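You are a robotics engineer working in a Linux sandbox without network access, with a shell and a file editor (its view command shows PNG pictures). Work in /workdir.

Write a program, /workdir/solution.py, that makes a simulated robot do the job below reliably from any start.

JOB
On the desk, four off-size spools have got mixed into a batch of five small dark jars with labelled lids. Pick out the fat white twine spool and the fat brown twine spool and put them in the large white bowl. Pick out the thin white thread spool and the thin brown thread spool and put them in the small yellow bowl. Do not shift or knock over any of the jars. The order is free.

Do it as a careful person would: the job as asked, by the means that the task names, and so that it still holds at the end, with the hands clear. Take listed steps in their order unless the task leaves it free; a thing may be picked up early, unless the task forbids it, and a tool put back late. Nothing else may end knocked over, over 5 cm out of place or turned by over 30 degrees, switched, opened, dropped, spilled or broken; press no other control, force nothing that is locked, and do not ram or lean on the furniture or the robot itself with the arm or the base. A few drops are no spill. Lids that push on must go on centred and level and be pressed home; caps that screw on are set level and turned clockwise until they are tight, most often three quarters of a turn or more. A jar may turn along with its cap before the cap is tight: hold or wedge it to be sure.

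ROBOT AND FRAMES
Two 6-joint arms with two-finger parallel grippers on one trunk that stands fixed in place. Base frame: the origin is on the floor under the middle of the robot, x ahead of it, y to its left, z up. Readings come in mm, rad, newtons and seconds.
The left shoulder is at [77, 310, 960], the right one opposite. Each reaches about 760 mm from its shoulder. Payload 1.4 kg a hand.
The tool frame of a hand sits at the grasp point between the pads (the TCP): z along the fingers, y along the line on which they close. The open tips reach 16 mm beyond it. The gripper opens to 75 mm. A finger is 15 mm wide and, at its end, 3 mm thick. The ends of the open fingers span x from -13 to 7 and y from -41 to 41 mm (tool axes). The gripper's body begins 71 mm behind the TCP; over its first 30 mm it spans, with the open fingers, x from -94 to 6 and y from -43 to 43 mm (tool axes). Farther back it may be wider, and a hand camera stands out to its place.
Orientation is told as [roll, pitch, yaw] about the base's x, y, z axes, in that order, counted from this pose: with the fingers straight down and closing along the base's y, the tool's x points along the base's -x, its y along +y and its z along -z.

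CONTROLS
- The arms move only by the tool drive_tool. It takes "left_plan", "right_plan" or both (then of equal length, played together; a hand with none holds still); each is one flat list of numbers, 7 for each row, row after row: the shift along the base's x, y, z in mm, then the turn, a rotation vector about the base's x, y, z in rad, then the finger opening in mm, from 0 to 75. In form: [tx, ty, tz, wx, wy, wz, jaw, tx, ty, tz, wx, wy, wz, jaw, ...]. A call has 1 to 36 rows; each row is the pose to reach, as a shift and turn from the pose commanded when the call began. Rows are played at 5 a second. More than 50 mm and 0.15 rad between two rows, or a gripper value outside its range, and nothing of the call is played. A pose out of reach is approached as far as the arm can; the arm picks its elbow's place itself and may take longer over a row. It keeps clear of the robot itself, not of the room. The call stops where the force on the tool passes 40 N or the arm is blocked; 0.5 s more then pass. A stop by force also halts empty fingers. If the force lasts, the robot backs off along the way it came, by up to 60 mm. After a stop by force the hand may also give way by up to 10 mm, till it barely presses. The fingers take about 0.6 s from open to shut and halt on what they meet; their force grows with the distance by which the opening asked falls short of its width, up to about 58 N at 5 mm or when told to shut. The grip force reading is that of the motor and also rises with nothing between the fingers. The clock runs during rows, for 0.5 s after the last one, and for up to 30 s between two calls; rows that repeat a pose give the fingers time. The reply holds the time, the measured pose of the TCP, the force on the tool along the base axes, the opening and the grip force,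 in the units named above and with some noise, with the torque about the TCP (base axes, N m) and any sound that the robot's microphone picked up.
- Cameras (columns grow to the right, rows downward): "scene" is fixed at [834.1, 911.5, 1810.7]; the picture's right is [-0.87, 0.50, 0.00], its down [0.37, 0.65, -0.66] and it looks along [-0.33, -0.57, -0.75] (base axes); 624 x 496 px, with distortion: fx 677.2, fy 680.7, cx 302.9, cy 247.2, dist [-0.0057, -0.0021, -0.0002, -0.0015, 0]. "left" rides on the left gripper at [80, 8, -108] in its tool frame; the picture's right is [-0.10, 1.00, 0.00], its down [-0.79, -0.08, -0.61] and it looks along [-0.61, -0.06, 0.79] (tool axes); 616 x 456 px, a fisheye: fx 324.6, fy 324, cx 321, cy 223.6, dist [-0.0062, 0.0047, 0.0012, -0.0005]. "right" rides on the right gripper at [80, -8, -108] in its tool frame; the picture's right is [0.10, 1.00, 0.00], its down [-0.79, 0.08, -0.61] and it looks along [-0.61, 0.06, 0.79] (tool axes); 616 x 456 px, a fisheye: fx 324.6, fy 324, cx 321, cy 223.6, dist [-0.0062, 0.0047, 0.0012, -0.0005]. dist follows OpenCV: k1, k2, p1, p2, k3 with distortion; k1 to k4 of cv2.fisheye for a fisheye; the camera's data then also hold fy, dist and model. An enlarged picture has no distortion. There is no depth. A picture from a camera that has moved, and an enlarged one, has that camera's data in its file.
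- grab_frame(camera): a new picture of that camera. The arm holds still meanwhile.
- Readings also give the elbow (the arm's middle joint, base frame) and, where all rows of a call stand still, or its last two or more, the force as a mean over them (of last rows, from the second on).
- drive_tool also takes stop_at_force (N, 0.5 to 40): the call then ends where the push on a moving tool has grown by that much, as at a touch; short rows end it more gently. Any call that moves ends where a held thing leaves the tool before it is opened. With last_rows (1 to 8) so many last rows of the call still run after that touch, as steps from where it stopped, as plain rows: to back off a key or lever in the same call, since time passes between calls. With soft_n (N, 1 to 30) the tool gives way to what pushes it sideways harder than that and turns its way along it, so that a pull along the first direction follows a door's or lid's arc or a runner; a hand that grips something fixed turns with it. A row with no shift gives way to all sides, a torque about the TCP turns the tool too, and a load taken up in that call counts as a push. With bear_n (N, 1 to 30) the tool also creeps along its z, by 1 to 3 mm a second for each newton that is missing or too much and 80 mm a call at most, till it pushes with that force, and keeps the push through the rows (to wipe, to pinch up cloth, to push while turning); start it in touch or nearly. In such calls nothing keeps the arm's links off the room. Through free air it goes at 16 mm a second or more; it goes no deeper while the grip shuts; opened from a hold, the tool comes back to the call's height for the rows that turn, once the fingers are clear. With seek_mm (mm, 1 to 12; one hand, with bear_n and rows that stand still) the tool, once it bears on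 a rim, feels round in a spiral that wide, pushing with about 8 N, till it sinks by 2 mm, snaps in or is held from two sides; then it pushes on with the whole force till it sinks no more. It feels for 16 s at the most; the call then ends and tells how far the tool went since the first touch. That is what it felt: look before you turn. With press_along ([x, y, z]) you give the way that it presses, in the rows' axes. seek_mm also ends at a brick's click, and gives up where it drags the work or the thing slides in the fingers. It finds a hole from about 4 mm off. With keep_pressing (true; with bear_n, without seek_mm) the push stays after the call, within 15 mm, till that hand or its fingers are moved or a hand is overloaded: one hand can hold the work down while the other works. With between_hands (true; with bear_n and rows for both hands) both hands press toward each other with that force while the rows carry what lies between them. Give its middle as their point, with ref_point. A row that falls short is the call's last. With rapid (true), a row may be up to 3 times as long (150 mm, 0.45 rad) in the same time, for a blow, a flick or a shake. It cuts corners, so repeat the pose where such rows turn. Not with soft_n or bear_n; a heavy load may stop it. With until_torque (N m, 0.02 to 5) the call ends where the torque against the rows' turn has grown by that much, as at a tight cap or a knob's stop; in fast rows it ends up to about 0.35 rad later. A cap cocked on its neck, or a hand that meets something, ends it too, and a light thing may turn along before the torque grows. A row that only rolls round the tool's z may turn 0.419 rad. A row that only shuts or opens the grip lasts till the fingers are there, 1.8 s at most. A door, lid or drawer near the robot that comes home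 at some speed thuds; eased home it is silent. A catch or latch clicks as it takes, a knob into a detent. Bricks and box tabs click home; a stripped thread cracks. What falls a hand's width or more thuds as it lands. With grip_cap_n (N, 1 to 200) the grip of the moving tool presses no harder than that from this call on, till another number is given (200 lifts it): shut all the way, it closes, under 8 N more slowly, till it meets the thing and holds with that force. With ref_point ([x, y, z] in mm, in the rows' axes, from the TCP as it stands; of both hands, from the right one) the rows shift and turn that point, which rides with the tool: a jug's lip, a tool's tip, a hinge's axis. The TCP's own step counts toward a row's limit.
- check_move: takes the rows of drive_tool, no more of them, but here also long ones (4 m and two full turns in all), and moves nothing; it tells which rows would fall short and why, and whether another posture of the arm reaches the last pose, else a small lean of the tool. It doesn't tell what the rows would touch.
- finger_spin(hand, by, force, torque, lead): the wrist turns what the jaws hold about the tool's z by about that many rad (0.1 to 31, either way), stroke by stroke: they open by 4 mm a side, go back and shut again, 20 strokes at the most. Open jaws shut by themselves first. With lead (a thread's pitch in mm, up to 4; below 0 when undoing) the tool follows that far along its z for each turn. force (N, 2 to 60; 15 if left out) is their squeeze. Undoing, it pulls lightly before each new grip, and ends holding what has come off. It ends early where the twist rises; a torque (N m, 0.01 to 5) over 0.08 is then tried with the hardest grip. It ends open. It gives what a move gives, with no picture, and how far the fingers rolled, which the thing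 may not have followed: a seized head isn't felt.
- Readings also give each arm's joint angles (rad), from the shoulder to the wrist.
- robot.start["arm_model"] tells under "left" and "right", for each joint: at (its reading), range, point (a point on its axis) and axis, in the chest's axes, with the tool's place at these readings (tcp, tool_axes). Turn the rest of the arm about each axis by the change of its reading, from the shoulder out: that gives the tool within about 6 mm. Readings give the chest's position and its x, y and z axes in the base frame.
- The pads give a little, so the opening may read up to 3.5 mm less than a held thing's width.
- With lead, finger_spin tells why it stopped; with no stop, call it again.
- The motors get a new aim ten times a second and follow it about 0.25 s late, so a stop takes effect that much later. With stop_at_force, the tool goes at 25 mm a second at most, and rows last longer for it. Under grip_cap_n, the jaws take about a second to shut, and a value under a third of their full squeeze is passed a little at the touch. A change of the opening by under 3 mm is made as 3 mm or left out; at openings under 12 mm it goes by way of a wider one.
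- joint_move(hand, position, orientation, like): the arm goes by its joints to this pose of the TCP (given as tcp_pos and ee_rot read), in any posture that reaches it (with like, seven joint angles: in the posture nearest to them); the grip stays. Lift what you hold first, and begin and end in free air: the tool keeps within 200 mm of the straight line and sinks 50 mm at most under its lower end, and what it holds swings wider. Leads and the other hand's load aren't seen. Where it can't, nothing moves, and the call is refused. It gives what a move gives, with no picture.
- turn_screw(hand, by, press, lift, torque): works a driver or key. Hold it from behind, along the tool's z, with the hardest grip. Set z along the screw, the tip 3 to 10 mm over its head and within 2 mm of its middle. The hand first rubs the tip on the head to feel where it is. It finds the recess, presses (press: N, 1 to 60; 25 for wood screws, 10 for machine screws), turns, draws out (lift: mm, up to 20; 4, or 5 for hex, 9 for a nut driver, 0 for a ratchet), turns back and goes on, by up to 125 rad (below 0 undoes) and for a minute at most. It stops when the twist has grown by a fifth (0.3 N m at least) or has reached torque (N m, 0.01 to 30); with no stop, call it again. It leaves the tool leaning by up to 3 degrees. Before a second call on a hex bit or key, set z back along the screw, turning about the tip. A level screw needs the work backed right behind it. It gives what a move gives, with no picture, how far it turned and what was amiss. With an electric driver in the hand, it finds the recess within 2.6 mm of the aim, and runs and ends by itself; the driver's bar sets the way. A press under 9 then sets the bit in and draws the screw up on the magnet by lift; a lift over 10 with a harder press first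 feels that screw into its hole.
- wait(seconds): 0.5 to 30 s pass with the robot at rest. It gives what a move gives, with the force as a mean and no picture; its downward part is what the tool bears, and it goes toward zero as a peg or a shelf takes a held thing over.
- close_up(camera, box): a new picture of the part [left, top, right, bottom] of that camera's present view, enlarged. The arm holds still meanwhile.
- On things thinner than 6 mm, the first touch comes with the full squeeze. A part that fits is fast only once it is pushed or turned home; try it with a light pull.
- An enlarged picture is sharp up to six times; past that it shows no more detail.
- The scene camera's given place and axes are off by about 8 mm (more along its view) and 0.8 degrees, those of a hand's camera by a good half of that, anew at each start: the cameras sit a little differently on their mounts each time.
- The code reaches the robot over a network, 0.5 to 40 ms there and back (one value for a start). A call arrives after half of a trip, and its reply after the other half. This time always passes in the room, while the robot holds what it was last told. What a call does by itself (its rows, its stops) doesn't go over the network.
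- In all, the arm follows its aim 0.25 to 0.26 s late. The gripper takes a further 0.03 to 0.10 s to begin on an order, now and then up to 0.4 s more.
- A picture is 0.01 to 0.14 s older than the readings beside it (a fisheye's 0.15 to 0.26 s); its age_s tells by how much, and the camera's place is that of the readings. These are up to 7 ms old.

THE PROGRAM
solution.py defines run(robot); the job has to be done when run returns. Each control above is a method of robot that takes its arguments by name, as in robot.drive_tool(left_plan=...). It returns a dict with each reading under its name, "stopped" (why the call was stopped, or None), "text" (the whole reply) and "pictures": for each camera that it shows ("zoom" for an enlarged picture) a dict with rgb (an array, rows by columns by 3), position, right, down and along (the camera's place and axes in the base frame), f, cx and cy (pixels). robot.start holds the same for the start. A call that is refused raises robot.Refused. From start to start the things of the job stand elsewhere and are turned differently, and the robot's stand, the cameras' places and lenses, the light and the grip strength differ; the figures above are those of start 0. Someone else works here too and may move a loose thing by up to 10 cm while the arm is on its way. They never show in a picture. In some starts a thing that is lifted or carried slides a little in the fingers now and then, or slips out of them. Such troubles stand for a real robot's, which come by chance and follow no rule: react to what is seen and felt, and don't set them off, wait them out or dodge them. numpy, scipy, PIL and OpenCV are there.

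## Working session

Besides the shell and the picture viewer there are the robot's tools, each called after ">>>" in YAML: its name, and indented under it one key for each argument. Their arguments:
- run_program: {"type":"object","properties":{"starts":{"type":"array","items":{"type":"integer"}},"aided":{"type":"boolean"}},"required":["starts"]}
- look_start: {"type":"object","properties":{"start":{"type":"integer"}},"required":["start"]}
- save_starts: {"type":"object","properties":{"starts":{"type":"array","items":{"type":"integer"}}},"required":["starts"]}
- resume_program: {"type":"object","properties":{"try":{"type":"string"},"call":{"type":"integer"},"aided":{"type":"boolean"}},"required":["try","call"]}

Start 0 reads:
t: 0.0
left_tcp_pos: [267.4, 454.2, 1001.4]
left_ee_rot: [0.005, -0.004, 0.004]
left_force: [0.5, 0.3, 0.1]
left_moment: [0.02, -0.03, 0.02]
left_gripper_width: 75.0
left_grip_force: 0.1
left_joint angles: [-0.55, 0.084, 0.0, 1.653, 1.4, 1.574, -0.546]
left_elbow: [96.1, 322.0, 1223.1]
right_tcp_pos: [248.0, -115.3, 1033.6]
right_ee_rot: [0.017, -0.012, 0.004]
right_force: [0.1, 0.7, -0.5]
right_moment: [0.0, -0.01, 0.01]
right_gripper_width: 75.0
right_grip_force: 0.0
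right_joint angles: [0.67, 0.094, 0.0, 1.511, 1.517, 1.566, 0.667]
right_elbow: [95.0, -272.1, 1223.0]
chest position: [0.0, 0.0, 959.9]
chest axes: [[1.0, 0.0, 0.0], [0.0, 1.0, 0.0], [0.0, 0.0, 1.0]]
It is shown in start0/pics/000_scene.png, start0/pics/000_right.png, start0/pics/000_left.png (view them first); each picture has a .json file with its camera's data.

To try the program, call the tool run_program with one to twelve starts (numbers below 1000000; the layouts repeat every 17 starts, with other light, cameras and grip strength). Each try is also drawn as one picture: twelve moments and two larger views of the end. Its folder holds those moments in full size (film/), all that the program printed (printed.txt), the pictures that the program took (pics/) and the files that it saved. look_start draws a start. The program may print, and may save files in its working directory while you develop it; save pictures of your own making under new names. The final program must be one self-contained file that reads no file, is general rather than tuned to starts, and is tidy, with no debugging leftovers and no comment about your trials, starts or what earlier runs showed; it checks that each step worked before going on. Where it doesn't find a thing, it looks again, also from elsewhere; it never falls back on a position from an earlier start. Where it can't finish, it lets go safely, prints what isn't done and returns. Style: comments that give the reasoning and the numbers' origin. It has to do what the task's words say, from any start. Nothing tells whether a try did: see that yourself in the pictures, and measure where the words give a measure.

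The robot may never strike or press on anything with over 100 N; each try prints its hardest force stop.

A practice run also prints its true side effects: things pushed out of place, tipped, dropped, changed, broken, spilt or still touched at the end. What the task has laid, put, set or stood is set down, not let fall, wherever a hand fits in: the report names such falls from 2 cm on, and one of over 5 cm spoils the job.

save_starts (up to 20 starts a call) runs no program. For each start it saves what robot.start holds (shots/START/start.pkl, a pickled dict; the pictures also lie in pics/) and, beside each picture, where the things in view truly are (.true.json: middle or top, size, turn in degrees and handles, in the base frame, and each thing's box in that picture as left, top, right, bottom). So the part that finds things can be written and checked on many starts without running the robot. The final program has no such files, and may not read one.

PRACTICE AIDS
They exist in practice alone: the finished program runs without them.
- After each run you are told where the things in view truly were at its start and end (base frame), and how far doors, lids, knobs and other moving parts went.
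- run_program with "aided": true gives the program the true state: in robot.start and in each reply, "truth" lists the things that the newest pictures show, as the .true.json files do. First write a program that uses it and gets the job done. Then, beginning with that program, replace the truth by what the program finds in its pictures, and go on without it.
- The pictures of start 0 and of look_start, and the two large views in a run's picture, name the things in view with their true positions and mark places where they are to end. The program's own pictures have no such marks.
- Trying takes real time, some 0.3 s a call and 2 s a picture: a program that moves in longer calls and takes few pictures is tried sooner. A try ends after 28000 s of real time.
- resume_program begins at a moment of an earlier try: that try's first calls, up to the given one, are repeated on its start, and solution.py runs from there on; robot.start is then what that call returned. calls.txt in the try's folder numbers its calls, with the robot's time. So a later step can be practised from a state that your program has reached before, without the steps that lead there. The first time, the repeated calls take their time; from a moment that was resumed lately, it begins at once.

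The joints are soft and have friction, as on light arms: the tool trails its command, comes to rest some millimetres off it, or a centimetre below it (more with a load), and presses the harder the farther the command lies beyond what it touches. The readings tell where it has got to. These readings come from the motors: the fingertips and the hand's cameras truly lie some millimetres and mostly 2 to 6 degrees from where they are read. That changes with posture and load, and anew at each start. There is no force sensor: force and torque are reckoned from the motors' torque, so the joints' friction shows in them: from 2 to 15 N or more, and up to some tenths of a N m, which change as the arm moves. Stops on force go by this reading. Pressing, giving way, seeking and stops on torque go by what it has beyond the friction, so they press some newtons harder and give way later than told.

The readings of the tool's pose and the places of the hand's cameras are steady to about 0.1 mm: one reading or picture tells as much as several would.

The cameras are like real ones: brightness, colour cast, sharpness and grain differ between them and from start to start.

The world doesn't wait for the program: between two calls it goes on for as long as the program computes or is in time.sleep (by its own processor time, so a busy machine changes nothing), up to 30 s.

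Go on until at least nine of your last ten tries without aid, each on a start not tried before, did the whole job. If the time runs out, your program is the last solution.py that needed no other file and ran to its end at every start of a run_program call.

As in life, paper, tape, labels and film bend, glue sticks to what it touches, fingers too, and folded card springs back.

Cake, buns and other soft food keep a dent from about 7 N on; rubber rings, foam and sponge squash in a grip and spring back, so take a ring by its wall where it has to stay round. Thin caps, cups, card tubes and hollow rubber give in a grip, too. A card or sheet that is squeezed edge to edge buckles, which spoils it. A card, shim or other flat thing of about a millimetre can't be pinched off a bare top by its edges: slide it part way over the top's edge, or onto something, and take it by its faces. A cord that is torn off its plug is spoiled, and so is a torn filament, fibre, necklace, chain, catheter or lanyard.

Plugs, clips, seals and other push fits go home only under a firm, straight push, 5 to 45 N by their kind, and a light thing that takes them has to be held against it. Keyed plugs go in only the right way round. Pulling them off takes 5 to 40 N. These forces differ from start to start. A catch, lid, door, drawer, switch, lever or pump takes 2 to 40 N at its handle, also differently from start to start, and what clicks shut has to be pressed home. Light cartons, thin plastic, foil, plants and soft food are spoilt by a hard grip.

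```bash
cd /workdir; ls -laR . | head -50; cat start0/pics/*.json; nproc; free -g; python3 -c "import cv2, scipy, numpy; print(cv2.__version__, scipy.__version__, numpy.__version__)"; pip list 2>/dev/null
```

```text
.:
total 16
drwxr-xr-x  4 agent agent 4096 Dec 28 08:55 .
drwxr-xr-x 22 root  root  4096 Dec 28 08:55 ..
drwxr-xr-x  2 agent agent 4096 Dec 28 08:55 pics
drwxr-xr-x  3 agent agent 4096 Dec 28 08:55 start0

./pics:
total 8
drwxr-xr-x 2 agent agent 4096 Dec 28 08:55 .
drwxr-xr-x 4 agent agent 4096 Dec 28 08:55 ..

./start0:
total 12
drwxr-xr-x 3 agent agent 4096 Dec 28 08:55 .
drwxr-xr-x 4 agent agent 4096 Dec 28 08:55 ..
drwxr-xr-x 2 agent agent 4096 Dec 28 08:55 pics

./start0/pics:
total 1220
drwxr-xr-x 2 agent agent   4096 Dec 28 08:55 .
drwxr-xr-x 3 agent agent   4096 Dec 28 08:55 ..
-rw-r--r-- 1 agent agent    270 Jan  1  1970 000_left.json
-rw-r--r-- 1 agent agent 383247 Jan  1  1970 000_left.png
-rw-r--r-- 1 agent agent    272 Jan  1  1970 000_right.json
-rw-r--r-- 1 agent agent 416825 Jan  1  1970 000_right.png
-rw-r--r-- 1 agent agent    277 Jan  1  1970 000_scene.json
-rw-r--r-- 1 agent agent 422955 Jan  1  1970 000_scene.png
{"position": [187.2, 459.8, 1109.6], "right": [0.0945, 0.9955, 0.0048], "down": [0.7862, -0.0776, 0.613], "along": [0.6106, -0.0542, -0.79], "f": 324.6, "cx": 321.0, "cy": 223.6, "fy": 324.0, "dist": [-0.0062, 0.0047, 0.0012, -0.0005], "model": "fisheye", "age_s": 0.24}{"position": [167.0, -124.8, 1139.2], "right": [-0.1001, 0.9949, 0.015], "down": [0.7798, 0.0691, 0.6222], "along": [0.618, 0.0739, -0.7828], "f": 324.6, "cx": 321.0, "cy": 223.6, "fy": 324.0, "dist": [-0.0062, 0.0047, 0.0012, -0.0005], "model": "fisheye", "age_s": 0.191}{"position": [834.1, 911.5, 1810.7], "right": [-0.8685, 0.4957, 0.0], "down": [0.3736, 0.6545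, -0.6573], "along": [-0.3259, -0.5709, -0.7536], "f": 677.2, "cx": 302.9, "cy": 247.2, "fy": 680.7, "dist": [-0.0057, -0.0021, -0.0002, -0.0015, 0], "model": "radial", "age_s": 0.046}2
               total        used        free      shared  buff/cache   available
Mem:               3           0           3           0           0           3
Swap:              0           0           0
4.12.0 1.16.1 2.3.5
```

View /workdir/start0/pics/000_scene.png

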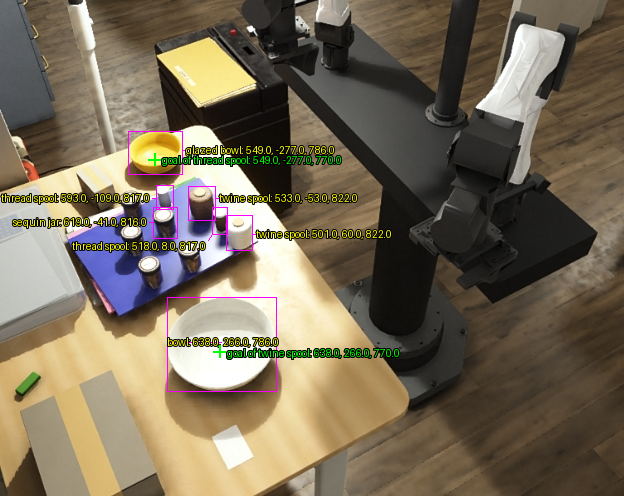

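View /workdir/start0/pics/000_right.png

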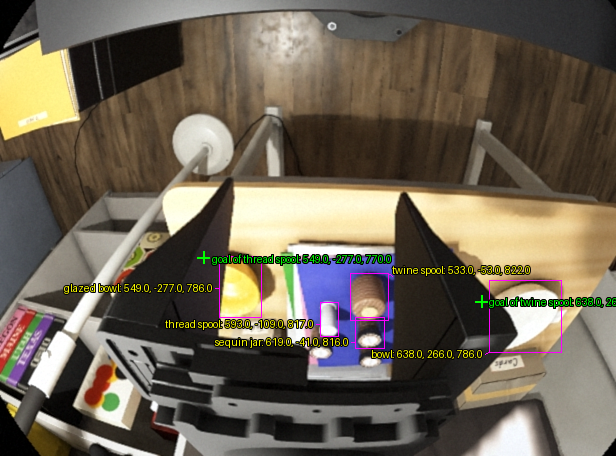

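View /workdir/start0/pics/000_left.png

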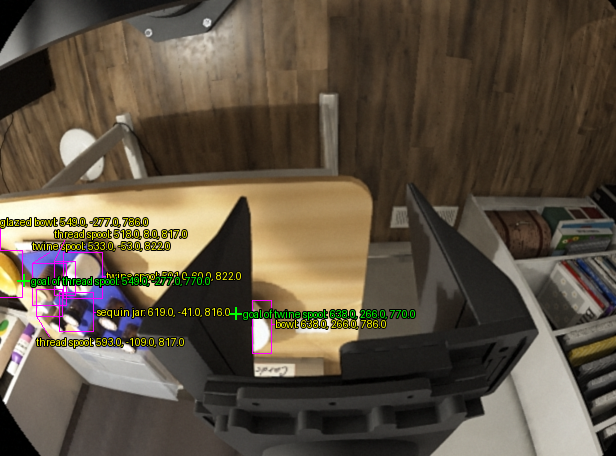

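>>> save_starts:
  starts: [0,1,2,3,4,5,6,7,8,9,10,11,12,13,14,15,16]

```text
shots/0: start.pkl, pics/000_scene.true.json, pics/000_right.true.json, pics/000_left.true.json
shots/1: start.pkl, pics/000_scene.true.json, pics/000_right.true.json, pics/000_left.true.json
shots/2: start.pkl, pics/000_scene.true.json, pics/000_right.true.json, pics/000_left.true.json
shots/3: start.pkl, pics/000_scene.true.json, pics/000_right.true.json, pics/000_left.true.json
shots/4: start.pkl, pics/000_scene.true.json, pics/000_right.true.json, pics/000_left.true.json
shots/5: start.pkl, pics/000_scene.true.json, pics/000_right.true.json, pics/000_left.true.json
shots/6: start.pkl, pics/000_scene.true.json, pics/000_right.true.json, pics/000_left.true.json
shots/7: start.pkl, pics/000_scene.true.json, pics/000_right.true.json, pics/000_left.true.json
shots/8: start.pkl, pics/000_scene.true.json, pics/000_right.true.json, pics/000_left.true.json
shots/9: start.pkl, pics/000_scene.true.json, pics/000_right.true.json, pics/000_left.true.json
shots/10: start.pkl, pics/000_scene.true.json, pics/000_right.true.json, pics/000_left.true.json
shots/11: start.pkl, pics/000_scene.true.json, pics/000_right.true.json, pics/000_left.true.json
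shots/12: start.pkl, pics/000_scene.true.json, pics/000_right.true.json, pics/000_left.true.json
shots/13: start.pkl, pics/000_scene.true.json, pics/000_right.true.json, pics/000_left.true.json
shots/14: start.pkl, pics/000_scene.true.json, pics/000_right.true.json, pics/000_left.true.json
shots/15: start.pkl, pics/000_scene.true.json, pics/000_right.true.json, pics/000_left.true.json
shots/16: start.pkl, pics/000_scene.true.json, pics/000_right.true.json, pics/000_left.true.json
```

```bash
cd /workdir; ls shots/0/pics; cat shots/0/pics/000_scene.true.json; echo; cat shots/0/pics/000_right.true.json; echo; python3 -c "
import pickle
s=pickle.load(open('shots/0/start.pkl','rb'))
for k,v in s.items():
    if k=='pictures':
        for c,p in v.items(): print(c,{a:(b.shape if hasattr(b,'shape') and a=='rgb' else b) for a,b in p.items()})
    else: print(k,':',v)
"; python3 --version; python3 -c "import torch" ; python3 -c "import sklearn"; python3 -c "import matplotlib"; which gcc g++ cc; python3 -c "import pkgutil; print([m.name for m in pkgutil.iter_modules() if 'site-packages' in str(m.module_finder) or 'dist-packages' in str(m.module_finder)])"
```

```text
000_left.json
000_left.png
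000_left.true.json
000_right.json
000_right.png
000_right.true.json
000_scene.json
000_scene.png
000_scene.true.json
{"time_s": 0.0, "things": [{"name": "twine spool", "centre": [501.0, 60.0, 822.0], "size": [48.0, 48.0, 62.0], "yaw": 0.0, "tilt": 0, "foot_top_z": [791.0, 853.0], "box": [226, 215, 252, 250]}, {"name": "bowl", "centre": [638.0, 266.0, 786.0], "size": [190.0, 185.0, 52.0], "yaw": 82.0, "tilt": 0, "foot_top_z": [760.0, 812.0], "box": [167, 297, 276, 391]}, {"name": "twine spool", "centre": [533.0, -53.0, 822.0], "size": [48.0, 48.0, 62.0], "yaw": 66.0, "tilt": 0, "foot_top_z": [791.0, 853.0], "box": [188, 186, 215, 220]}, {"name": "thread spool", "centre": [518.0, 8.0, 817.0], "size": [27.0, 27.0, 52.0], "yaw": -171.0, "tilt": 0, "foot_top_z": [791.0, 843.0], "box": [212, 207, 227, 234]}, {"name": "glazed bowl", "centre": [549.0, -277.0, 786.0], "size": [120.0, 117.0, 51.0], "yaw": -100.0, "tilt": 0, "foot_top_z": [760.0, 811.0], "box": [128, 131, 182, 174]}, {"name": "thread spool", "centre": [593.0, -109.0, 817.0], "size": [27.0, 27.0, 52.0], "yaw": -175.0, "tilt": 0, "foot_top_z": [791.0, 843.0], "box": [156, 185, 173, 209]}, {"name": "sequin jar", "centre": [619.0, -41.0, 816.0], "size": [41.0, 39.0, 51.0], "yaw": -161.0, "tilt": 0, "foot_top_z": [791.0, 842.0], "box": [153, 207, 177, 238]}]}
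{"time_s": 0.0, "things": [{"name": "twine spool", "centre": [501.0, 60.0, 822.0], "size": [48.0, 48.0, 62.0], "yaw": 0.0, "tilt": 0, "foot_top_z": [791.0, 853.0]}, {"name": "bowl", "centre": [638.0, 266.0, 786.0], "size": [190.0, 185.0, 52.0], "yaw": 82.0, "tilt": 0, "foot_top_z": [760.0, 812.0], "box": [489, 280, 561, 352]}, {"name": "twine spool", "centre": [533.0, -53.0, 822.0], "size": [48.0, 48.0, 62.0], "yaw": 66.0, "tilt": 0, "foot_top_z": [791.0, 853.0], "box": [350, 273, 388, 320]}, {"name": "thread spool", "centre": [518.0, 8.0, 817.0], "size": [27.0, 27.0, 52.0], "yaw": -171.0, "tilt": 0, "foot_top_z": [791.0, 843.0]}, {"name": "glazed bowl", "centre": [549.0, -277.0, 786.0], "size": [120.0, 117.0, 51.0], "yaw": -100.0, "tilt": 0, "foot_top_z": [760.0, 811.0], "box": [219, 256, 261, 317]}, {"name": "thread spool", "centre": [593.0, -109.0, 817.0], "size": [27.0, 27.0, 52.0], "yaw": -175.0, "tilt": 0, "foot_top_z": [791.0, 843.0], "box": [320, 302, 338, 336]}, {"name": "sequin jar", "centre": [619.0, -41.0, 816.0], "size": [41.0, 39.0, 51.0], "yaw": -161.0, "tilt": 0, "foot_top_z": [791.0, 842.0], "box": [355, 317, 384, 348]}]}
stopped : None
text : t: 0.0
left_tcp_pos: [267.4, 454.2, 1001.4]
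left_ee_rot: [0.005, -0.004, 0.004]
left_force: [0.5, 0.3, 0.1]
left_moment: [0.02, -0.03, 0.02]
left_gripper_width: 75.0
left_grip_force: 0.1
left_joint angles: [-0.55, 0.084, 0.0, 1.653, 1.4, 1.574, -0.546]
left_elbow: [96.1, 322.0, 1223.1]
right_tcp_pos: [248.0, -115.3, 1033.6]
right_ee_rot: [0.017, -0.012, 0.004]
right_force: [0.1, 0.7, -0.5]
right_moment: [0.0, -0.01, 0.01]
right_gripper_width: 75.0
right_grip_force: 0.0
right_joint angles: [0.67, 0.094, 0.0, 1.511, 1.517, 1.566, 0.667]
right_elbow: [95.0, -272.1, 1223.0]
chest position: [0.0, 0.0, 959.9]
chest axes: [[1.0, 0.0, 0.0], [0.0, 1.0, 0.0], [0.0, 0.0, 1.0]]
t : 0.0
left_tcp_pos : [267.4, 454.2, 1001.4]
left_ee_rot : [0.005, -0.004, 0.004]
left_force : [0.5, 0.3, 0.1]
left_moment : [0.02, -0.03, 0.02]
left_gripper_width : 75.0
left_grip_force : 0.1
left_joint angles : [-0.55, 0.084, 0.0, 1.653, 1.4, 1.574, -0.546]
left_elbow : [96.1, 322.0, 1223.1]
right_tcp_pos : [248.0, -115.3, 1033.6]
right_ee_rot : [0.017, -0.012, 0.004]
right_force : [0.1, 0.7, -0.5]
right_moment : [0.0, -0.01, 0.01]
right_gripper_width : 75.0
right_grip_force : 0.0
right_joint angles : [0.67, 0.094, 0.0, 1.511, 1.517, 1.566, 0.667]
right_elbow : [95.0, -272.1, 1223.0]
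chest position : [0.0, 0.0, 959.9]
chest axes : [[1.0, 0.0, 0.0], [0.0, 1.0, 0.0], [0.0, 0.0, 1.0]]
scene {'position': array([ 834.1,  911.5, 1810.7]), 'right': array([-0.8685,  0.4957,  0.    ]), 'down': array([ 0.3736,  0.6545, -0.6573]), 'along': array([-0.3259, -0.5709, -0.7536]), 'f': 677.2, 'cx': 302.9, 'cy': 247.2, 'fy': 680.7, 'dist': array([-0.0057, -0.0021, -0.0002, -0.0015,  0.    ]), 'model': 'radial', 'age_s': 0.046, 'rgb': (496, 624, 3)}
right {'position': array([ 167. , -124.8, 1139.2]), 'right': array([-0.1001,  0.9949,  0.015 ]), 'down': array([0.7798, 0.0691, 0.6222]), 'along': array([ 0.618 ,  0.0739, -0.7828]), 'f': 324.6, 'cx': 321.0, 'cy': 223.6, 'fy': 324.0, 'dist': array([-0.0062,  0.0047,  0.0012, -0.0005]), 'model': 'fisheye', 'age_s': 0.191, 'rgb': (456, 616, 3)}
left {'position': array([ 187.2,  459.8, 1109.6]), 'right': array([0.0945, 0.9955, 0.0048]), 'down': array([ 0.7862, -0.0776,  0.613 ]), 'along': array([ 0.6106, -0.0542, -0.79  ]), 'f': 324.6, 'cx': 321.0, 'cy': 223.6, 'fy': 324.0, 'dist': array([-0.0062,  0.0047,  0.0012, -0.0005]), 'model': 'fisheye', 'age_s': 0.24, 'rgb': (456, 616, 3)}
arm_model : {'left': {'at': [-0.54908, 0.0836, 0.0, 1.653, 1.39993, 1.57394, -0.54542], 'range': [[-2.58309, 3.01942], [-1.53589, 2.05949], [0.0, 0.0], [0.03491, 3.05433], [-1.53589, 1.53589], [0.03491, 3.10669], [-2.05949, 2.05949]], 'point': [[60.0, 300.0, -40.9], [77.1, 310.4, 0.0], [77.1, 310.4, 0.0], [95.9, 321.9, 263.1], [310.4, 453.2, 281.8], [344.4, 474.0, 208.0], [310.8, 453.6, 172.5]], 'axis': [[0.0, 0.0, -1.0], [-0.5219, 0.853, 0.0], [0.0, 0.0, 0.0], [-0.5219, 0.853, 0.0], [-0.5219, 0.853, 0.0], [0.853, 0.5219, 0.0051], [-0.0027, -0.0053, 1.0]], 'slides': [False, False, False, False, False, False, False], 'tcp': [267.2, 454.1, 41.4], 'tool_axes':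 [[-1.0, -0.0036, -0.0027], [-0.0036, 1.0, 0.0052], [0.0027, 0.0053, -1.0]]}, 'right': {'at': [0.67003, 0.09495, 0.0, 1.51093, 1.51582, 1.56521, 0.66672], 'range': [[-2.58309, 3.01942], [-1.53589, 2.05949], [0.0, 0.0], [0.03491, 3.05433], [-1.53589, 1.53589], [0.03491, 3.10669], [-2.05949, 2.05949]], 'point': [[60.0, -300.0, -40.9], [75.7, -287.6, 0.0], [75.7, -287.6, 0.0], [95.3, -272.0, 262.8], [288.8, -118.7, 314.2], [321.0, -93.3, 241.0], [290.4, -117.2, 204.9]], 'axis': [[0.0, 0.0, 1.0], [-0.621, 0.7838, 0.0], [0.0, 0.0, 0.0], [-0.621, 0.7838, 0.0], [-0.621, 0.7838, 0.0], [-0.7837, -0.6208, -0.0199], [0.0122, 0.0167, -0.9998]], 'slides': [False, False, False, False, False, False, False], 'tcp': [248.0, -115.2, 73.4], 'tool_axes': [[-0.9999, -0.0032, -0.0122], [-0.0034, 0.9999, 0.0166], [0.0122, 0.0167, -0.9998]]}}
Python 3.13.15
['OpenGL', 'PIL', 'absl', 'etils', 'fsspec', 'glfw', 'importlib_resources', 'mujoco', 'numpy', 'scipy', 'typing_extensions', 'zipp']Traceback (most recent call last):
  File "<string>", line 1, in <module>
    import torch
ModuleNotFoundError: No module named 'torch'
Traceback (most recent call last):
  File "<string>", line 1, in <module>
    import sklearn
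ModuleNotFoundError: No module named 'sklearn'
Traceback (most recent call last):
  File "<string>", line 1, in <module>
    import matplotlib
ModuleNotFoundError: No module named 'matplotlib'
which: no gcc in (/usr/local/sbin:/usr/local/bin:/usr/sbin:/usr/bin:/sbin:/bin)
which: no g++ in (/usr/local/sbin:/usr/local/bin:/usr/sbin:/usr/bin:/sbin:/bin)
which: no cc in (/usr/local/sbin:/usr/local/bin:/usr/sbin:/usr/bin:/sbin:/bin)
```

```bash
cd /workdir; mkdir -p tmp; python3 -c "
import cv2, numpy as np
ims=[cv2.imread(f'shots/{i}/pics/000_scene.png') for i in range(17)]
print([i.shape for i in ims])
for k in range(3):
    sub=ims[k*6:k*6+6]
    sub=[cv2.resize(s,(624,496)) for s in sub]
    while len(sub)<6: sub.append(np.zeros_like(sub[0]))
    cv2.imwrite(f'tmp/m{k}.png',np.vstack([np.hstack(sub[:3]),np.hstack(sub[3:])]))
"
```

```text
[(496, 624, 3), (496, 624, 3), (496, 624, 3), (496, 624, 3), (496, 624, 3), (496, 624, 3), (496, 624, 3), (496, 624, 3), (496, 624, 3), (496, 624, 3), (496, 624, 3), (496, 624, 3), (496, 624, 3), (496, 624, 3), (496, 624, 3), (496, 624, 3), (496, 624, 3)]
```

View /workdir/tmp/m0.png

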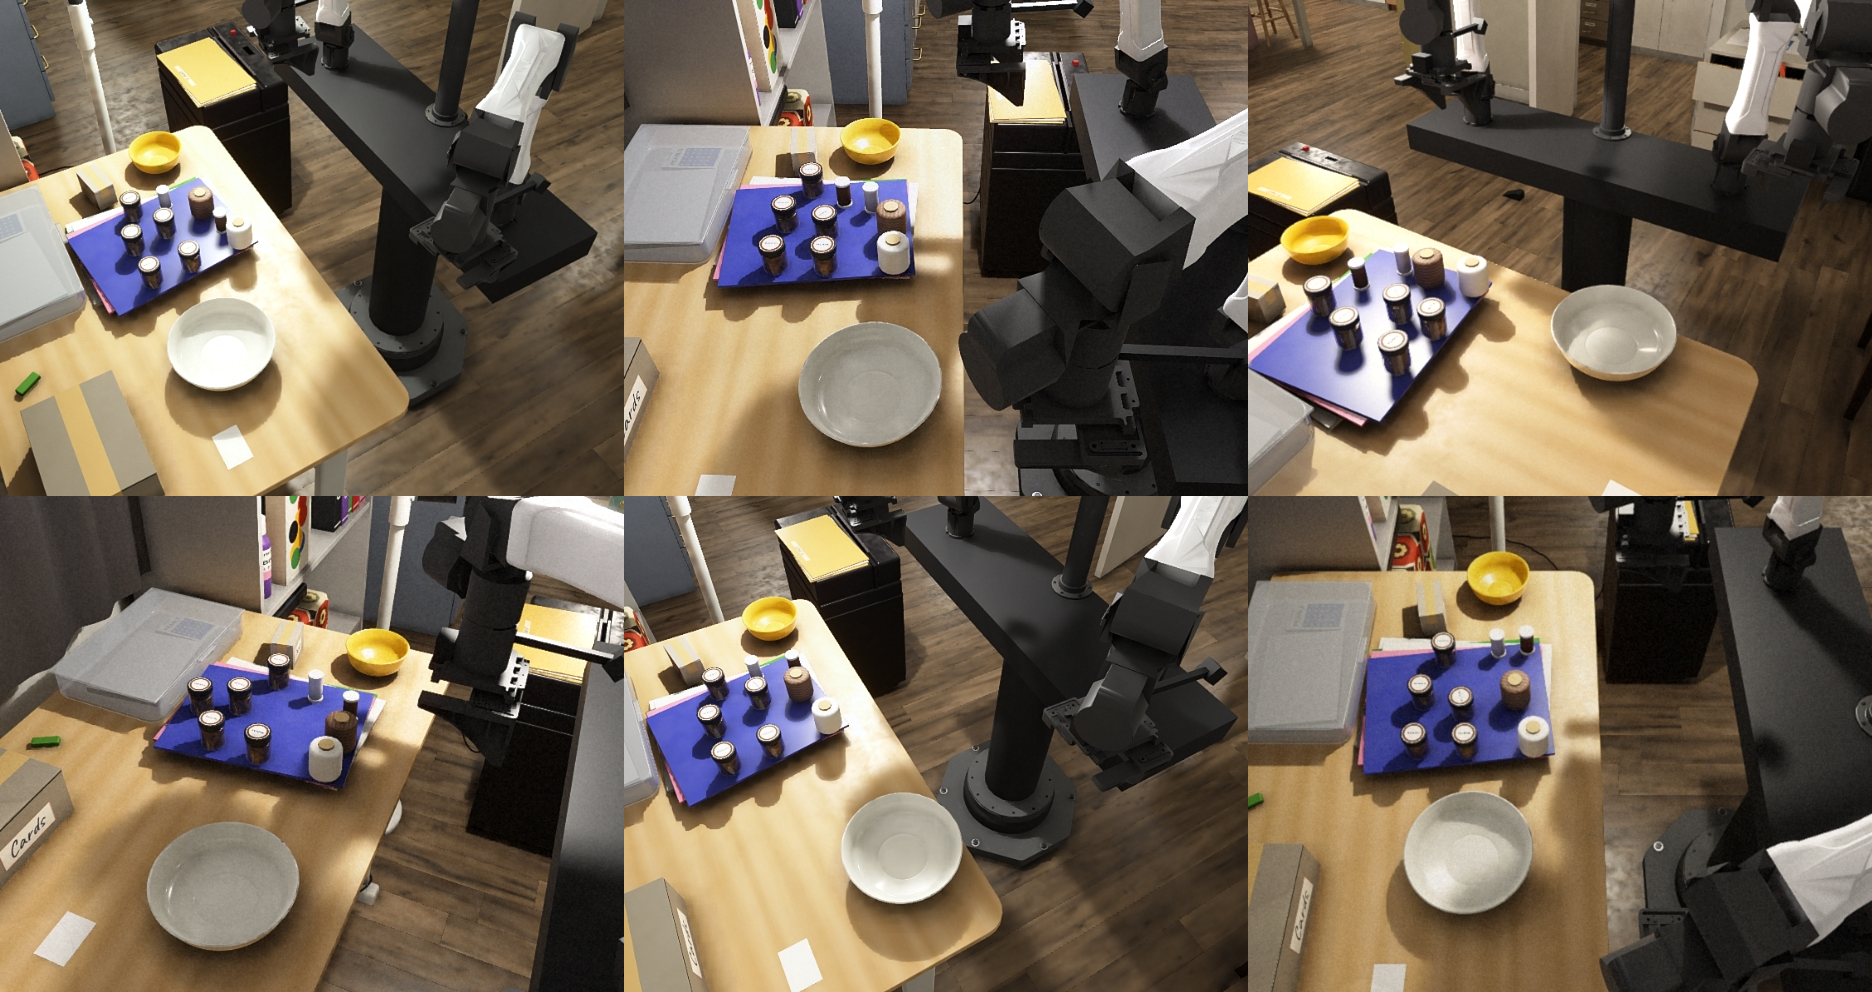

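View /workdir/tmp/m1.png

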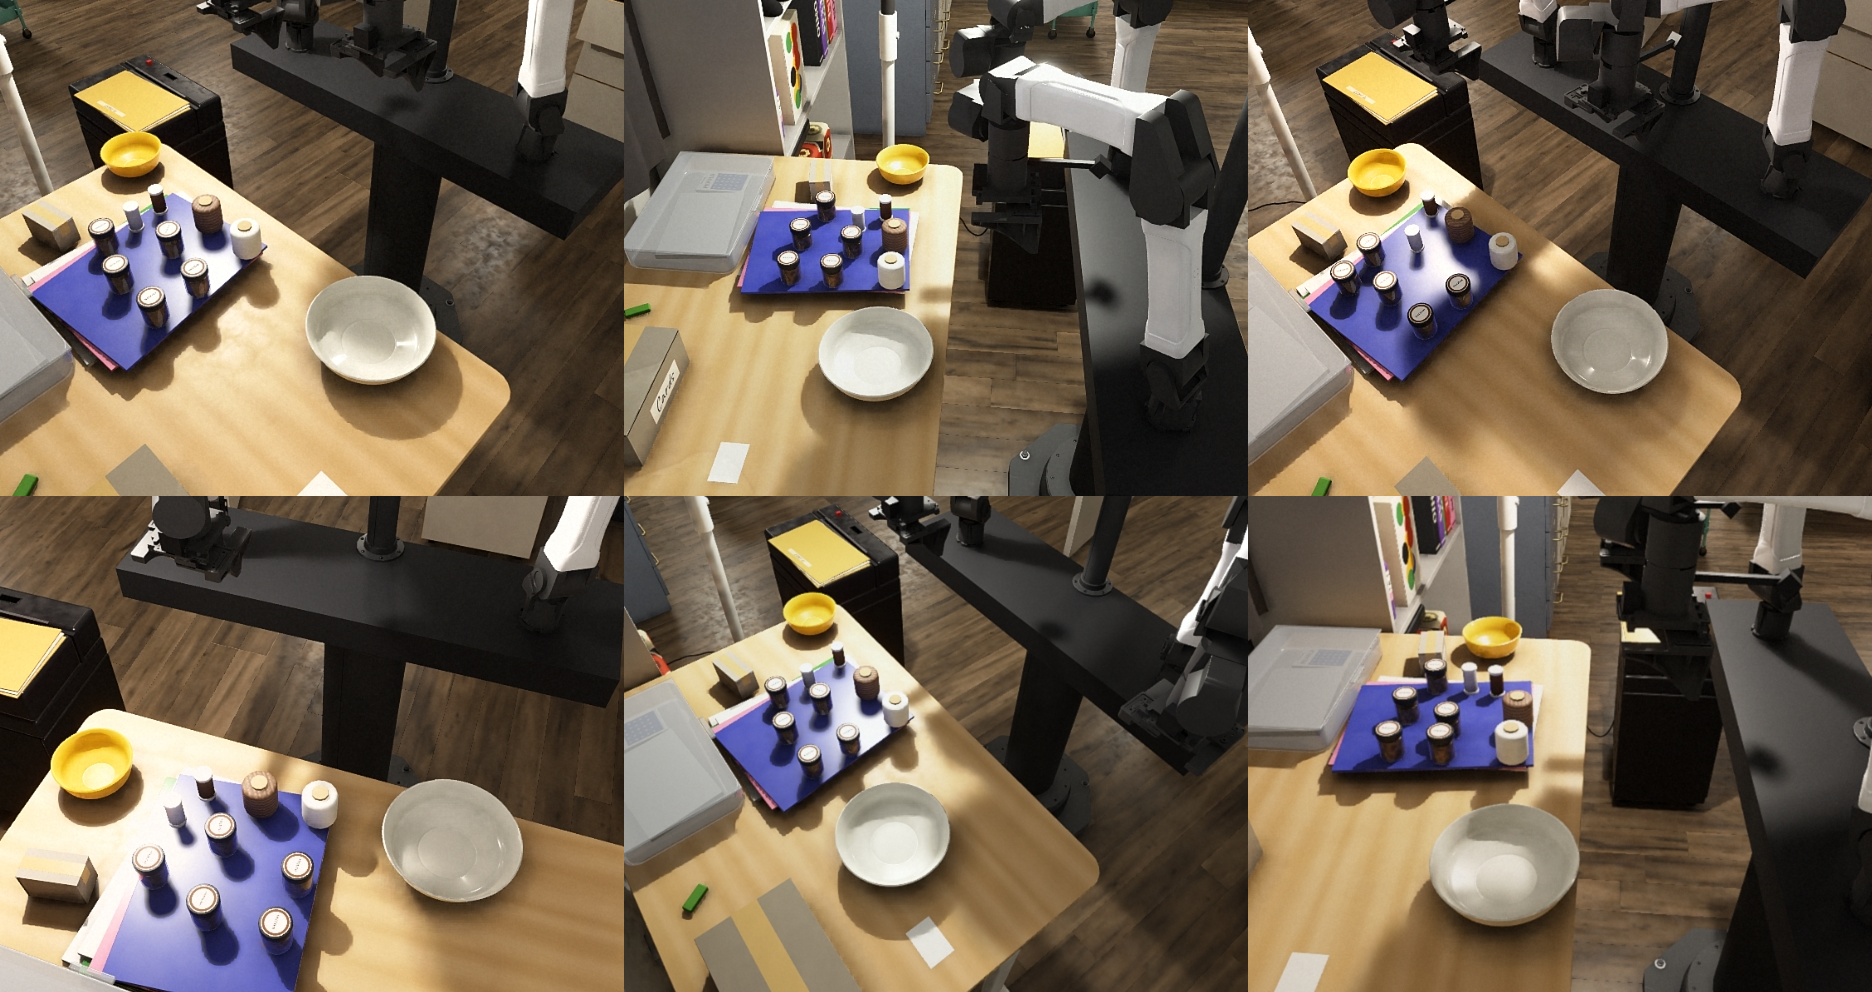

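View /workdir/tmp/m2.png

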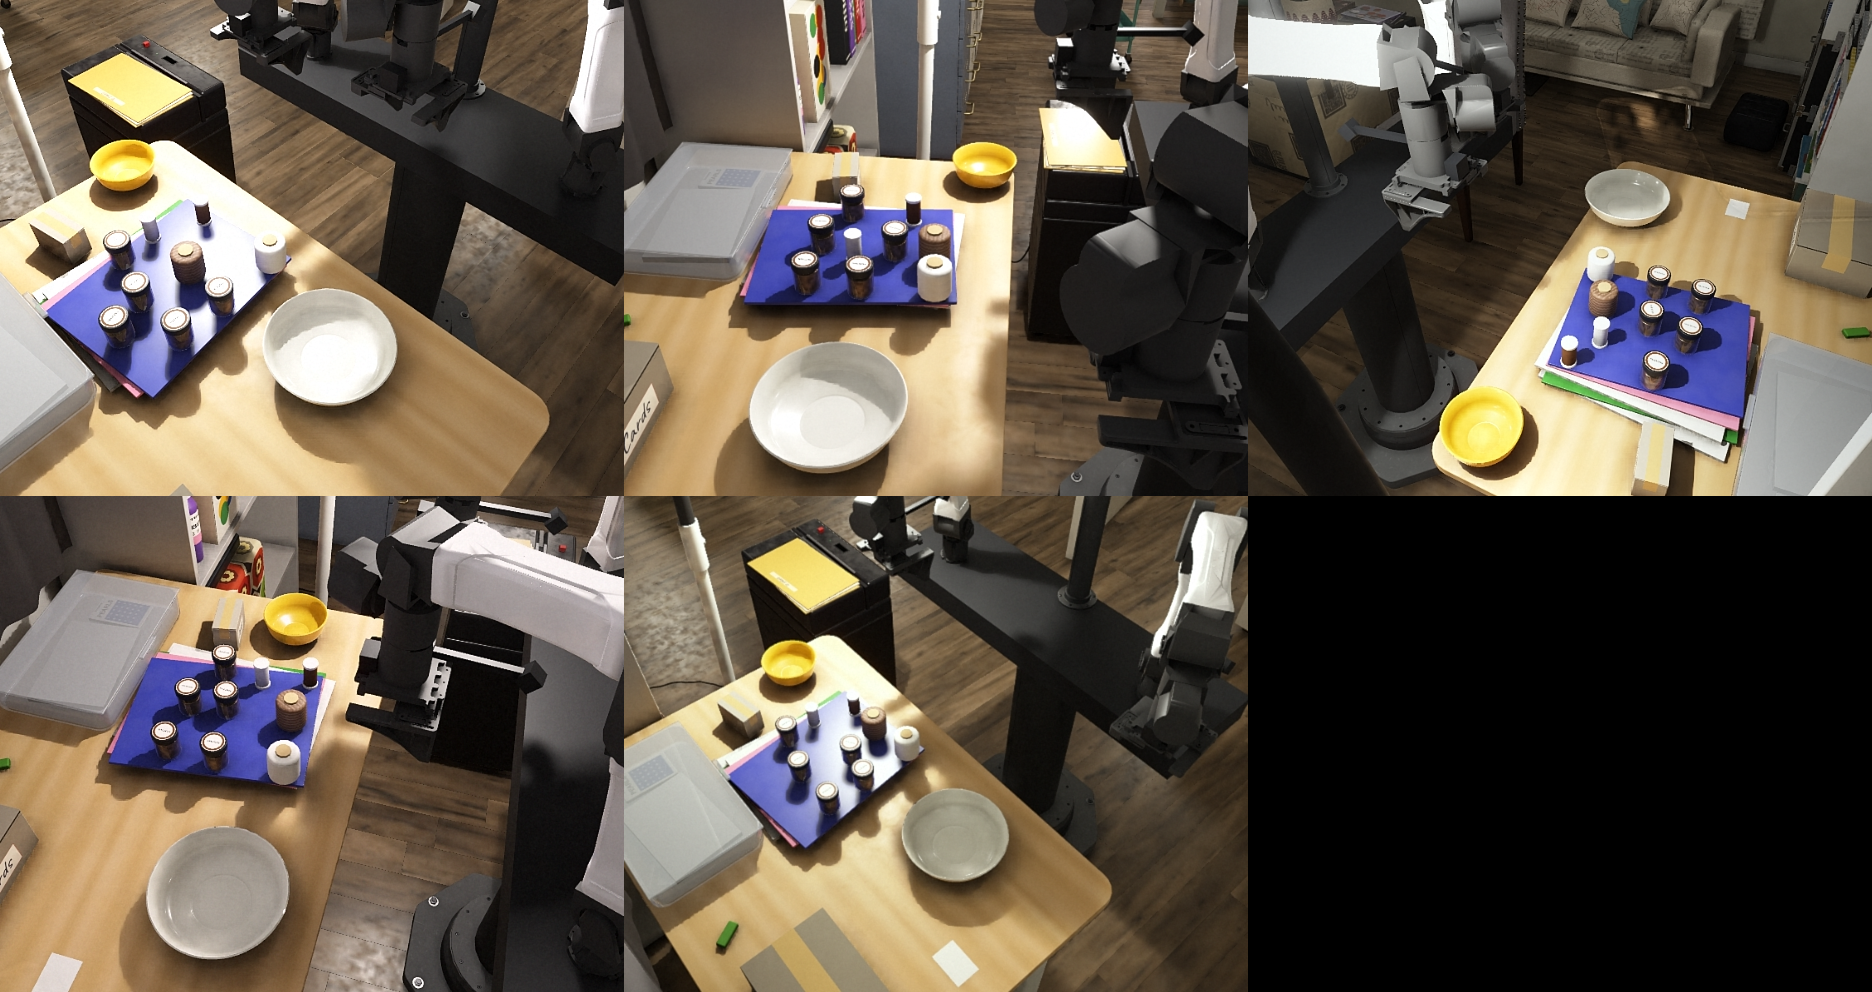

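```bash
cd /workdir; python3 -c "
import json,pickle
for i in range(17):
    s=pickle.load(open(f'shots/{i}/start.pkl','rb'))
    print(i,'L',s['left_tcp_pos'],'R',s['right_tcp_pos'],'chest',s['chest position'],'cam',s['pictures']['scene']['position'],s['pictures']['scene']['f'],s['pictures']['left']['f'])
    T={}
    for c in ['scene','left','right']:
        for t in json.load(open(f'shots/{i}/pics/000_{c}.true.json'))['things']:
            T[(t['name'],tuple(t['centre']))]=t
    for k in sorted(T):
        t=T[k]; print('    ',t['name'],t['centre'],t['size'],t['foot_top_z'])
"
```

```text
0 L [267.4, 454.2, 1001.4] R [248.0, -115.3, 1033.6] chest [0.0, 0.0, 959.9] cam [ 834.1  911.5 1810.7] 677.2 324.6
     bowl [638.0, 266.0, 786.0] [190.0, 185.0, 52.0] [760.0, 812.0]
     glazed bowl [549.0, -277.0, 786.0] [120.0, 117.0, 51.0] [760.0, 811.0]
     sequin jar [619.0, -41.0, 816.0] [41.0, 39.0, 51.0] [791.0, 842.0]
     thread spool [518.0, 8.0, 817.0] [27.0, 27.0, 52.0] [791.0, 843.0]
     thread spool [593.0, -109.0, 817.0] [27.0, 27.0, 52.0] [791.0, 843.0]
     twine spool [501.0, 60.0, 822.0] [48.0, 48.0, 62.0] [791.0, 853.0]
     twine spool [533.0, -53.0, 822.0] [48.0, 48.0, 62.0] [791.0, 853.0]
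1 L [267.0, 454.5, 1002.2] R [306.3, -133.0, 1003.9] chest [-0.0, 0.2, 959.7] cam [ 429.6  738.8 1509.1] 624.3 324.6
     bead jar [690.0, -30.0, 816.0] [41.0, 39.0, 51.0] [791.0, 842.0]
     bowl [516.0, 282.0, 786.0] [190.0, 185.0, 52.0] [760.0, 812.0]
     glazed bowl [571.0, -270.0, 786.0] [120.0, 117.0, 51.0] [760.0, 811.0]
     pocket folder [630.0, -50.0, 776.0] [235.0, 310.0, 7.0] [773.0, 780.0]
     pocket folder [635.0, -25.0, 788.0] [235.0, 310.0, 6.0] [785.0, 791.0]
     pocket folder [640.0, -55.0, 770.0] [235.0, 310.0, 5.0] [768.0, 773.0]
     pocket folder [640.0, -35.0, 782.0] [235.0, 310.0, 5.0] [780.0, 785.0]
     pocket folder [645.0, -65.0, 764.0] [235.0, 310.0, 8.0] [760.0, 768.0]
     sequin jar [610.0, 65.0, 816.0] [41.0, 39.0, 51.0] [791.0, 842.0]
     sequin jar [619.0, -8.0, 816.0] [41.0, 39.0, 51.0] [791.0, 842.0]
     sequin jar [660.0, -120.0, 816.0] [41.0, 39.0, 51.0] [791.0, 842.0]
     thread spool [550.0, -75.0, 817.0] [27.0, 27.0, 52.0] [791.0, 843.0]
     thread spool [600.0, -88.0, 817.0] [27.0, 27.0, 52.0] [791.0, 843.0]
     twine spool [501.0, 60.0, 822.0] [48.0, 48.0, 62.0] [791.0, 853.0]
     twine spool [510.0, -15.0, 822.0] [48.0, 48.0, 62.0] [791.0, 853.0]
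2 L [281.2, 435.1, 1001.1] R [285.4, -171.8, 1002.8] chest [0.1, -0.0, 959.9] cam [1050.1  471.4 1399.7] 561.9 324.6
     bowl [476.0, 253.0, 786.0] [190.0, 185.0, 52.0] [760.0, 812.0]
     glazed bowl [540.0, -321.0, 786.0] [120.0, 117.0, 51.0] [760.0, 811.0]
     pocket folder [630.0, -100.0, 776.0] [235.0, 310.0, 7.0] [773.0, 780.0]
     pocket folder [635.0, -75.0, 788.0] [235.0, 310.0, 6.0] [785.0, 791.0]
     pocket folder [640.0, -105.0, 770.0] [235.0, 310.0, 5.0] [768.0, 773.0]
     pocket folder [640.0, -85.0, 782.0] [235.0, 310.0, 5.0] [780.0, 785.0]
     pocket folder [645.0, -115.0, 764.0] [235.0, 310.0, 8.0] [760.0, 768.0]
     sequin jar [610.0, 15.0, 816.0] [41.0, 39.0, 51.0] [791.0, 842.0]
     sequin jar [611.0, -52.0, 816.0] [41.0, 39.0, 51.0] [791.0, 842.0]
     sequin jar [660.0, -170.0, 816.0] [41.0, 39.0, 51.0] [791.0, 842.0]
     thread spool [523.0, -123.0, 817.0] [27.0, 27.0, 52.0] [791.0, 843.0]
     thread spool [590.0, -158.0, 817.0] [27.0, 27.0, 52.0] [791.0, 843.0]
     twine spool [501.0, 10.0, 822.0] [48.0, 48.0, 62.0] [791.0, 853.0]
     twine spool [522.0, -66.0, 822.0] [48.0, 48.0, 62.0] [791.0, 853.0]
3 L [265.5, 67.2, 1003.5] R [325.6, -221.4, 1003.3] chest [-0.0, 0.0, 960.1] cam [ 260.8  667.8 1480.4] 648.2 324.6
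     bead jar [690.0, -80.0, 816.0] [41.0, 39.0, 51.0] [791.0, 842.0]
     bowl [542.0, 254.0, 786.0] [190.0, 185.0, 52.0] [760.0, 812.0]
     glazed bowl [530.0, -328.0, 786.0] [120.0, 117.0, 51.0] [760.0, 811.0]
     pocket folder [630.0, -100.0, 776.0] [235.0, 310.0, 7.0] [773.0, 780.0]
     pocket folder [635.0, -75.0, 788.0] [235.0, 310.0, 6.0] [785.0, 791.0]
     pocket folder [640.0, -105.0, 770.0] [235.0, 310.0, 5.0] [768.0, 773.0]
     pocket folder [640.0, -85.0, 782.0] [235.0, 310.0, 5.0] [780.0, 785.0]
     pocket folder [645.0, -115.0, 764.0] [235.0, 310.0, 8.0] [760.0, 768.0]
     sequin jar [610.0, 15.0, 816.0] [41.0, 39.0, 51.0] [791.0, 842.0]
     sequin jar [660.0, -170.0, 816.0] [41.0, 39.0, 51.0] [791.0, 842.0]
     sequin jar [749.0, -53.0, 816.0] [41.0, 39.0, 51.0] [791.0, 842.0]
     tab box [700.0, -295.0, 787.0] [85.0, 45.0, 55.0] [760.0, 815.0]
     thread spool [511.0, -125.0, 817.0] [27.0, 27.0, 52.0] [791.0, 843.0]
     thread spool [585.0, -156.0, 817.0] [27.0, 27.0, 52.0] [791.0, 843.0]
     twine spool [501.0, 10.0, 822.0] [48.0, 48.0, 62.0] [791.0, 853.0]
     twine spool [502.0, -56.0, 822.0] [48.0, 48.0, 62.0] [791.0, 853.0]
4 L [268.6, 453.8, 1000.2] R [293.8, -157.9, 1003.3] chest [-0.1, 0.1, 959.9] cam [ 691.8  697.3 1564.5] 528.1 324.6
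     bowl [543.0, 350.0, 786.0] [190.0, 185.0, 52.0] [760.0, 812.0]
     glazed bowl [552.0, -281.0, 786.0] [120.0, 117.0, 51.0] [760.0, 811.0]
     sequin jar [645.0, -58.0, 816.0] [41.0, 39.0, 51.0] [791.0, 842.0]
     thread spool [558.0, -102.0, 817.0] [27.0, 27.0, 52.0] [791.0, 843.0]
     thread spool [633.0, -124.0, 817.0] [27.0, 27.0, 52.0] [791.0, 843.0]
     twine spool [551.0, 60.0, 822.0] [48.0, 48.0, 62.0] [791.0, 853.0]
     twine spool [570.0, -39.0, 822.0] [48.0, 48.0, 62.0] [791.0, 853.0]
5 L [289.4, 423.0, 1001.1] R [283.6, -176.2, 1003.3] chest [0.1, -0.0, 960.0] cam [ 473.4  536.  1693.5] 637.6 324.6
     bowl [594.0, 195.0, 786.0] [190.0, 185.0, 52.0] [760.0, 812.0]
     glazed bowl [576.0, -361.0, 786.0] [120.0, 117.0, 51.0] [760.0, 811.0]
     pocket folder [630.0, -100.0, 776.0] [235.0, 310.0, 7.0] [773.0, 780.0]
     pocket folder [635.0, -75.0, 788.0] [235.0, 310.0, 6.0] [785.0, 791.0]
     pocket folder [640.0, -105.0, 770.0] [235.0, 310.0, 5.0] [768.0, 773.0]
     pocket folder [640.0, -85.0, 782.0] [235.0, 310.0, 5.0] [780.0, 785.0]
     pocket folder [645.0, -115.0, 764.0] [235.0, 310.0, 8.0] [760.0, 768.0]
     sequin jar [610.0, 15.0, 816.0] [41.0, 39.0, 51.0] [791.0, 842.0]
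     sequin jar [621.0, -55.0, 816.0] [41.0, 39.0, 51.0] [791.0, 842.0]
     sequin jar [660.0, -170.0, 816.0] [41.0, 39.0, 51.0] [791.0, 842.0]
     thread spool [517.0, -191.0, 817.0] [27.0, 27.0, 52.0] [791.0, 843.0]
     thread spool [568.0, -184.0, 817.0] [27.0, 27.0, 52.0] [791.0, 843.0]
     twine spool [501.0, 10.0, 822.0] [48.0, 48.0, 62.0] [791.0, 853.0]
     twine spool [533.0, -81.0, 822.0] [48.0, 48.0, 62.0] [791.0, 853.0]
6 L [249.3, 110.5, 1024.3] R [282.7, -177.0, 1003.0] chest [-0.2, -0.1, 959.9] cam [ 961.3  613.1 1485.4] 572.0 324.6
     bowl [536.0, 315.0, 786.0] [190.0, 185.0, 52.0] [760.0, 812.0]
     glazed bowl [534.0, -310.0, 786.0] [120.0, 117.0, 51.0] [760.0, 811.0]
     sequin jar [637.0, -34.0, 816.0] [41.0, 39.0, 51.0] [791.0, 842.0]
     thread spool [592.0, -133.0, 817.0] [27.0, 27.0, 52.0] [791.0, 843.0]
     thread spool [648.0, -126.0, 817.0] [27.0, 27.0, 52.0] [791.0, 843.0]
     twine spool [551.0, 60.0, 822.0] [48.0, 48.0, 62.0] [791.0, 853.0]
     twine spool [557.0, -34.0, 822.0] [48.0, 48.0, 62.0] [791.0, 853.0]
7 L [262.1, 74.4, 1003.7] R [287.0, -166.2, 1003.1] chest [-0.1, -0.1, 960.1] cam [ 350.2  902.1 1684. ] 677.2 324.6
     bowl [504.0, 184.0, 786.0] [190.0, 185.0, 52.0] [760.0, 812.0]
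     glazed bowl [526.0, -361.0, 786.0] [120.0, 117.0, 51.0] [760.0, 811.0]
     pocket folder [630.0, -100.0, 776.0] [235.0, 310.0, 7.0] [773.0, 780.0]
     pocket folder [635.0, -75.0, 788.0] [235.0, 310.0, 6.0] [785.0, 791.0]
     pocket folder [640.0, -105.0, 770.0] [235.0, 310.0, 5.0] [768.0, 773.0]
     pocket folder [640.0, -85.0, 782.0] [235.0, 310.0, 5.0] [780.0, 785.0]
     pocket folder [645.0, -115.0, 764.0] [235.0, 310.0, 8.0] [760.0, 768.0]
     sequin jar [588.0, -67.0, 816.0] [41.0, 39.0, 51.0] [791.0, 842.0]
     sequin jar [610.0, 15.0, 816.0] [41.0, 39.0, 51.0] [791.0, 842.0]
     sequin jar [660.0, -170.0, 816.0] [41.0, 39.0, 51.0] [791.0, 842.0]
     thread spool [538.0, -175.0, 817.0] [27.0, 27.0, 52.0] [791.0, 843.0]
     thread spool [587.0, -133.0, 817.0] [27.0, 27.0, 52.0] [791.0, 843.0]
     twine spool [501.0, 10.0, 822.0] [48.0, 48.0, 62.0] [791.0, 853.0]
     twine spool [508.0, -87.0, 822.0] [48.0, 48.0, 62.0] [791.0, 853.0]
8 L [259.4, 82.4, 1003.0] R [339.5, -254.2, 1003.2] chest [-0.1, 0.2, 959.9] cam [ 878.   489.9 1594.2] 555.4 324.6
     bowl [500.0, 257.0, 786.0] [190.0, 185.0, 52.0] [760.0, 812.0]Traceback (most recent call last):
  File "<string>", line 11, in <module>
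    t=T[k]; print('    ',t['name'],t['centre'],t['size'],t['foot_top_z'])
                                               ~^^^^^^^^
KeyError: 'size'
```

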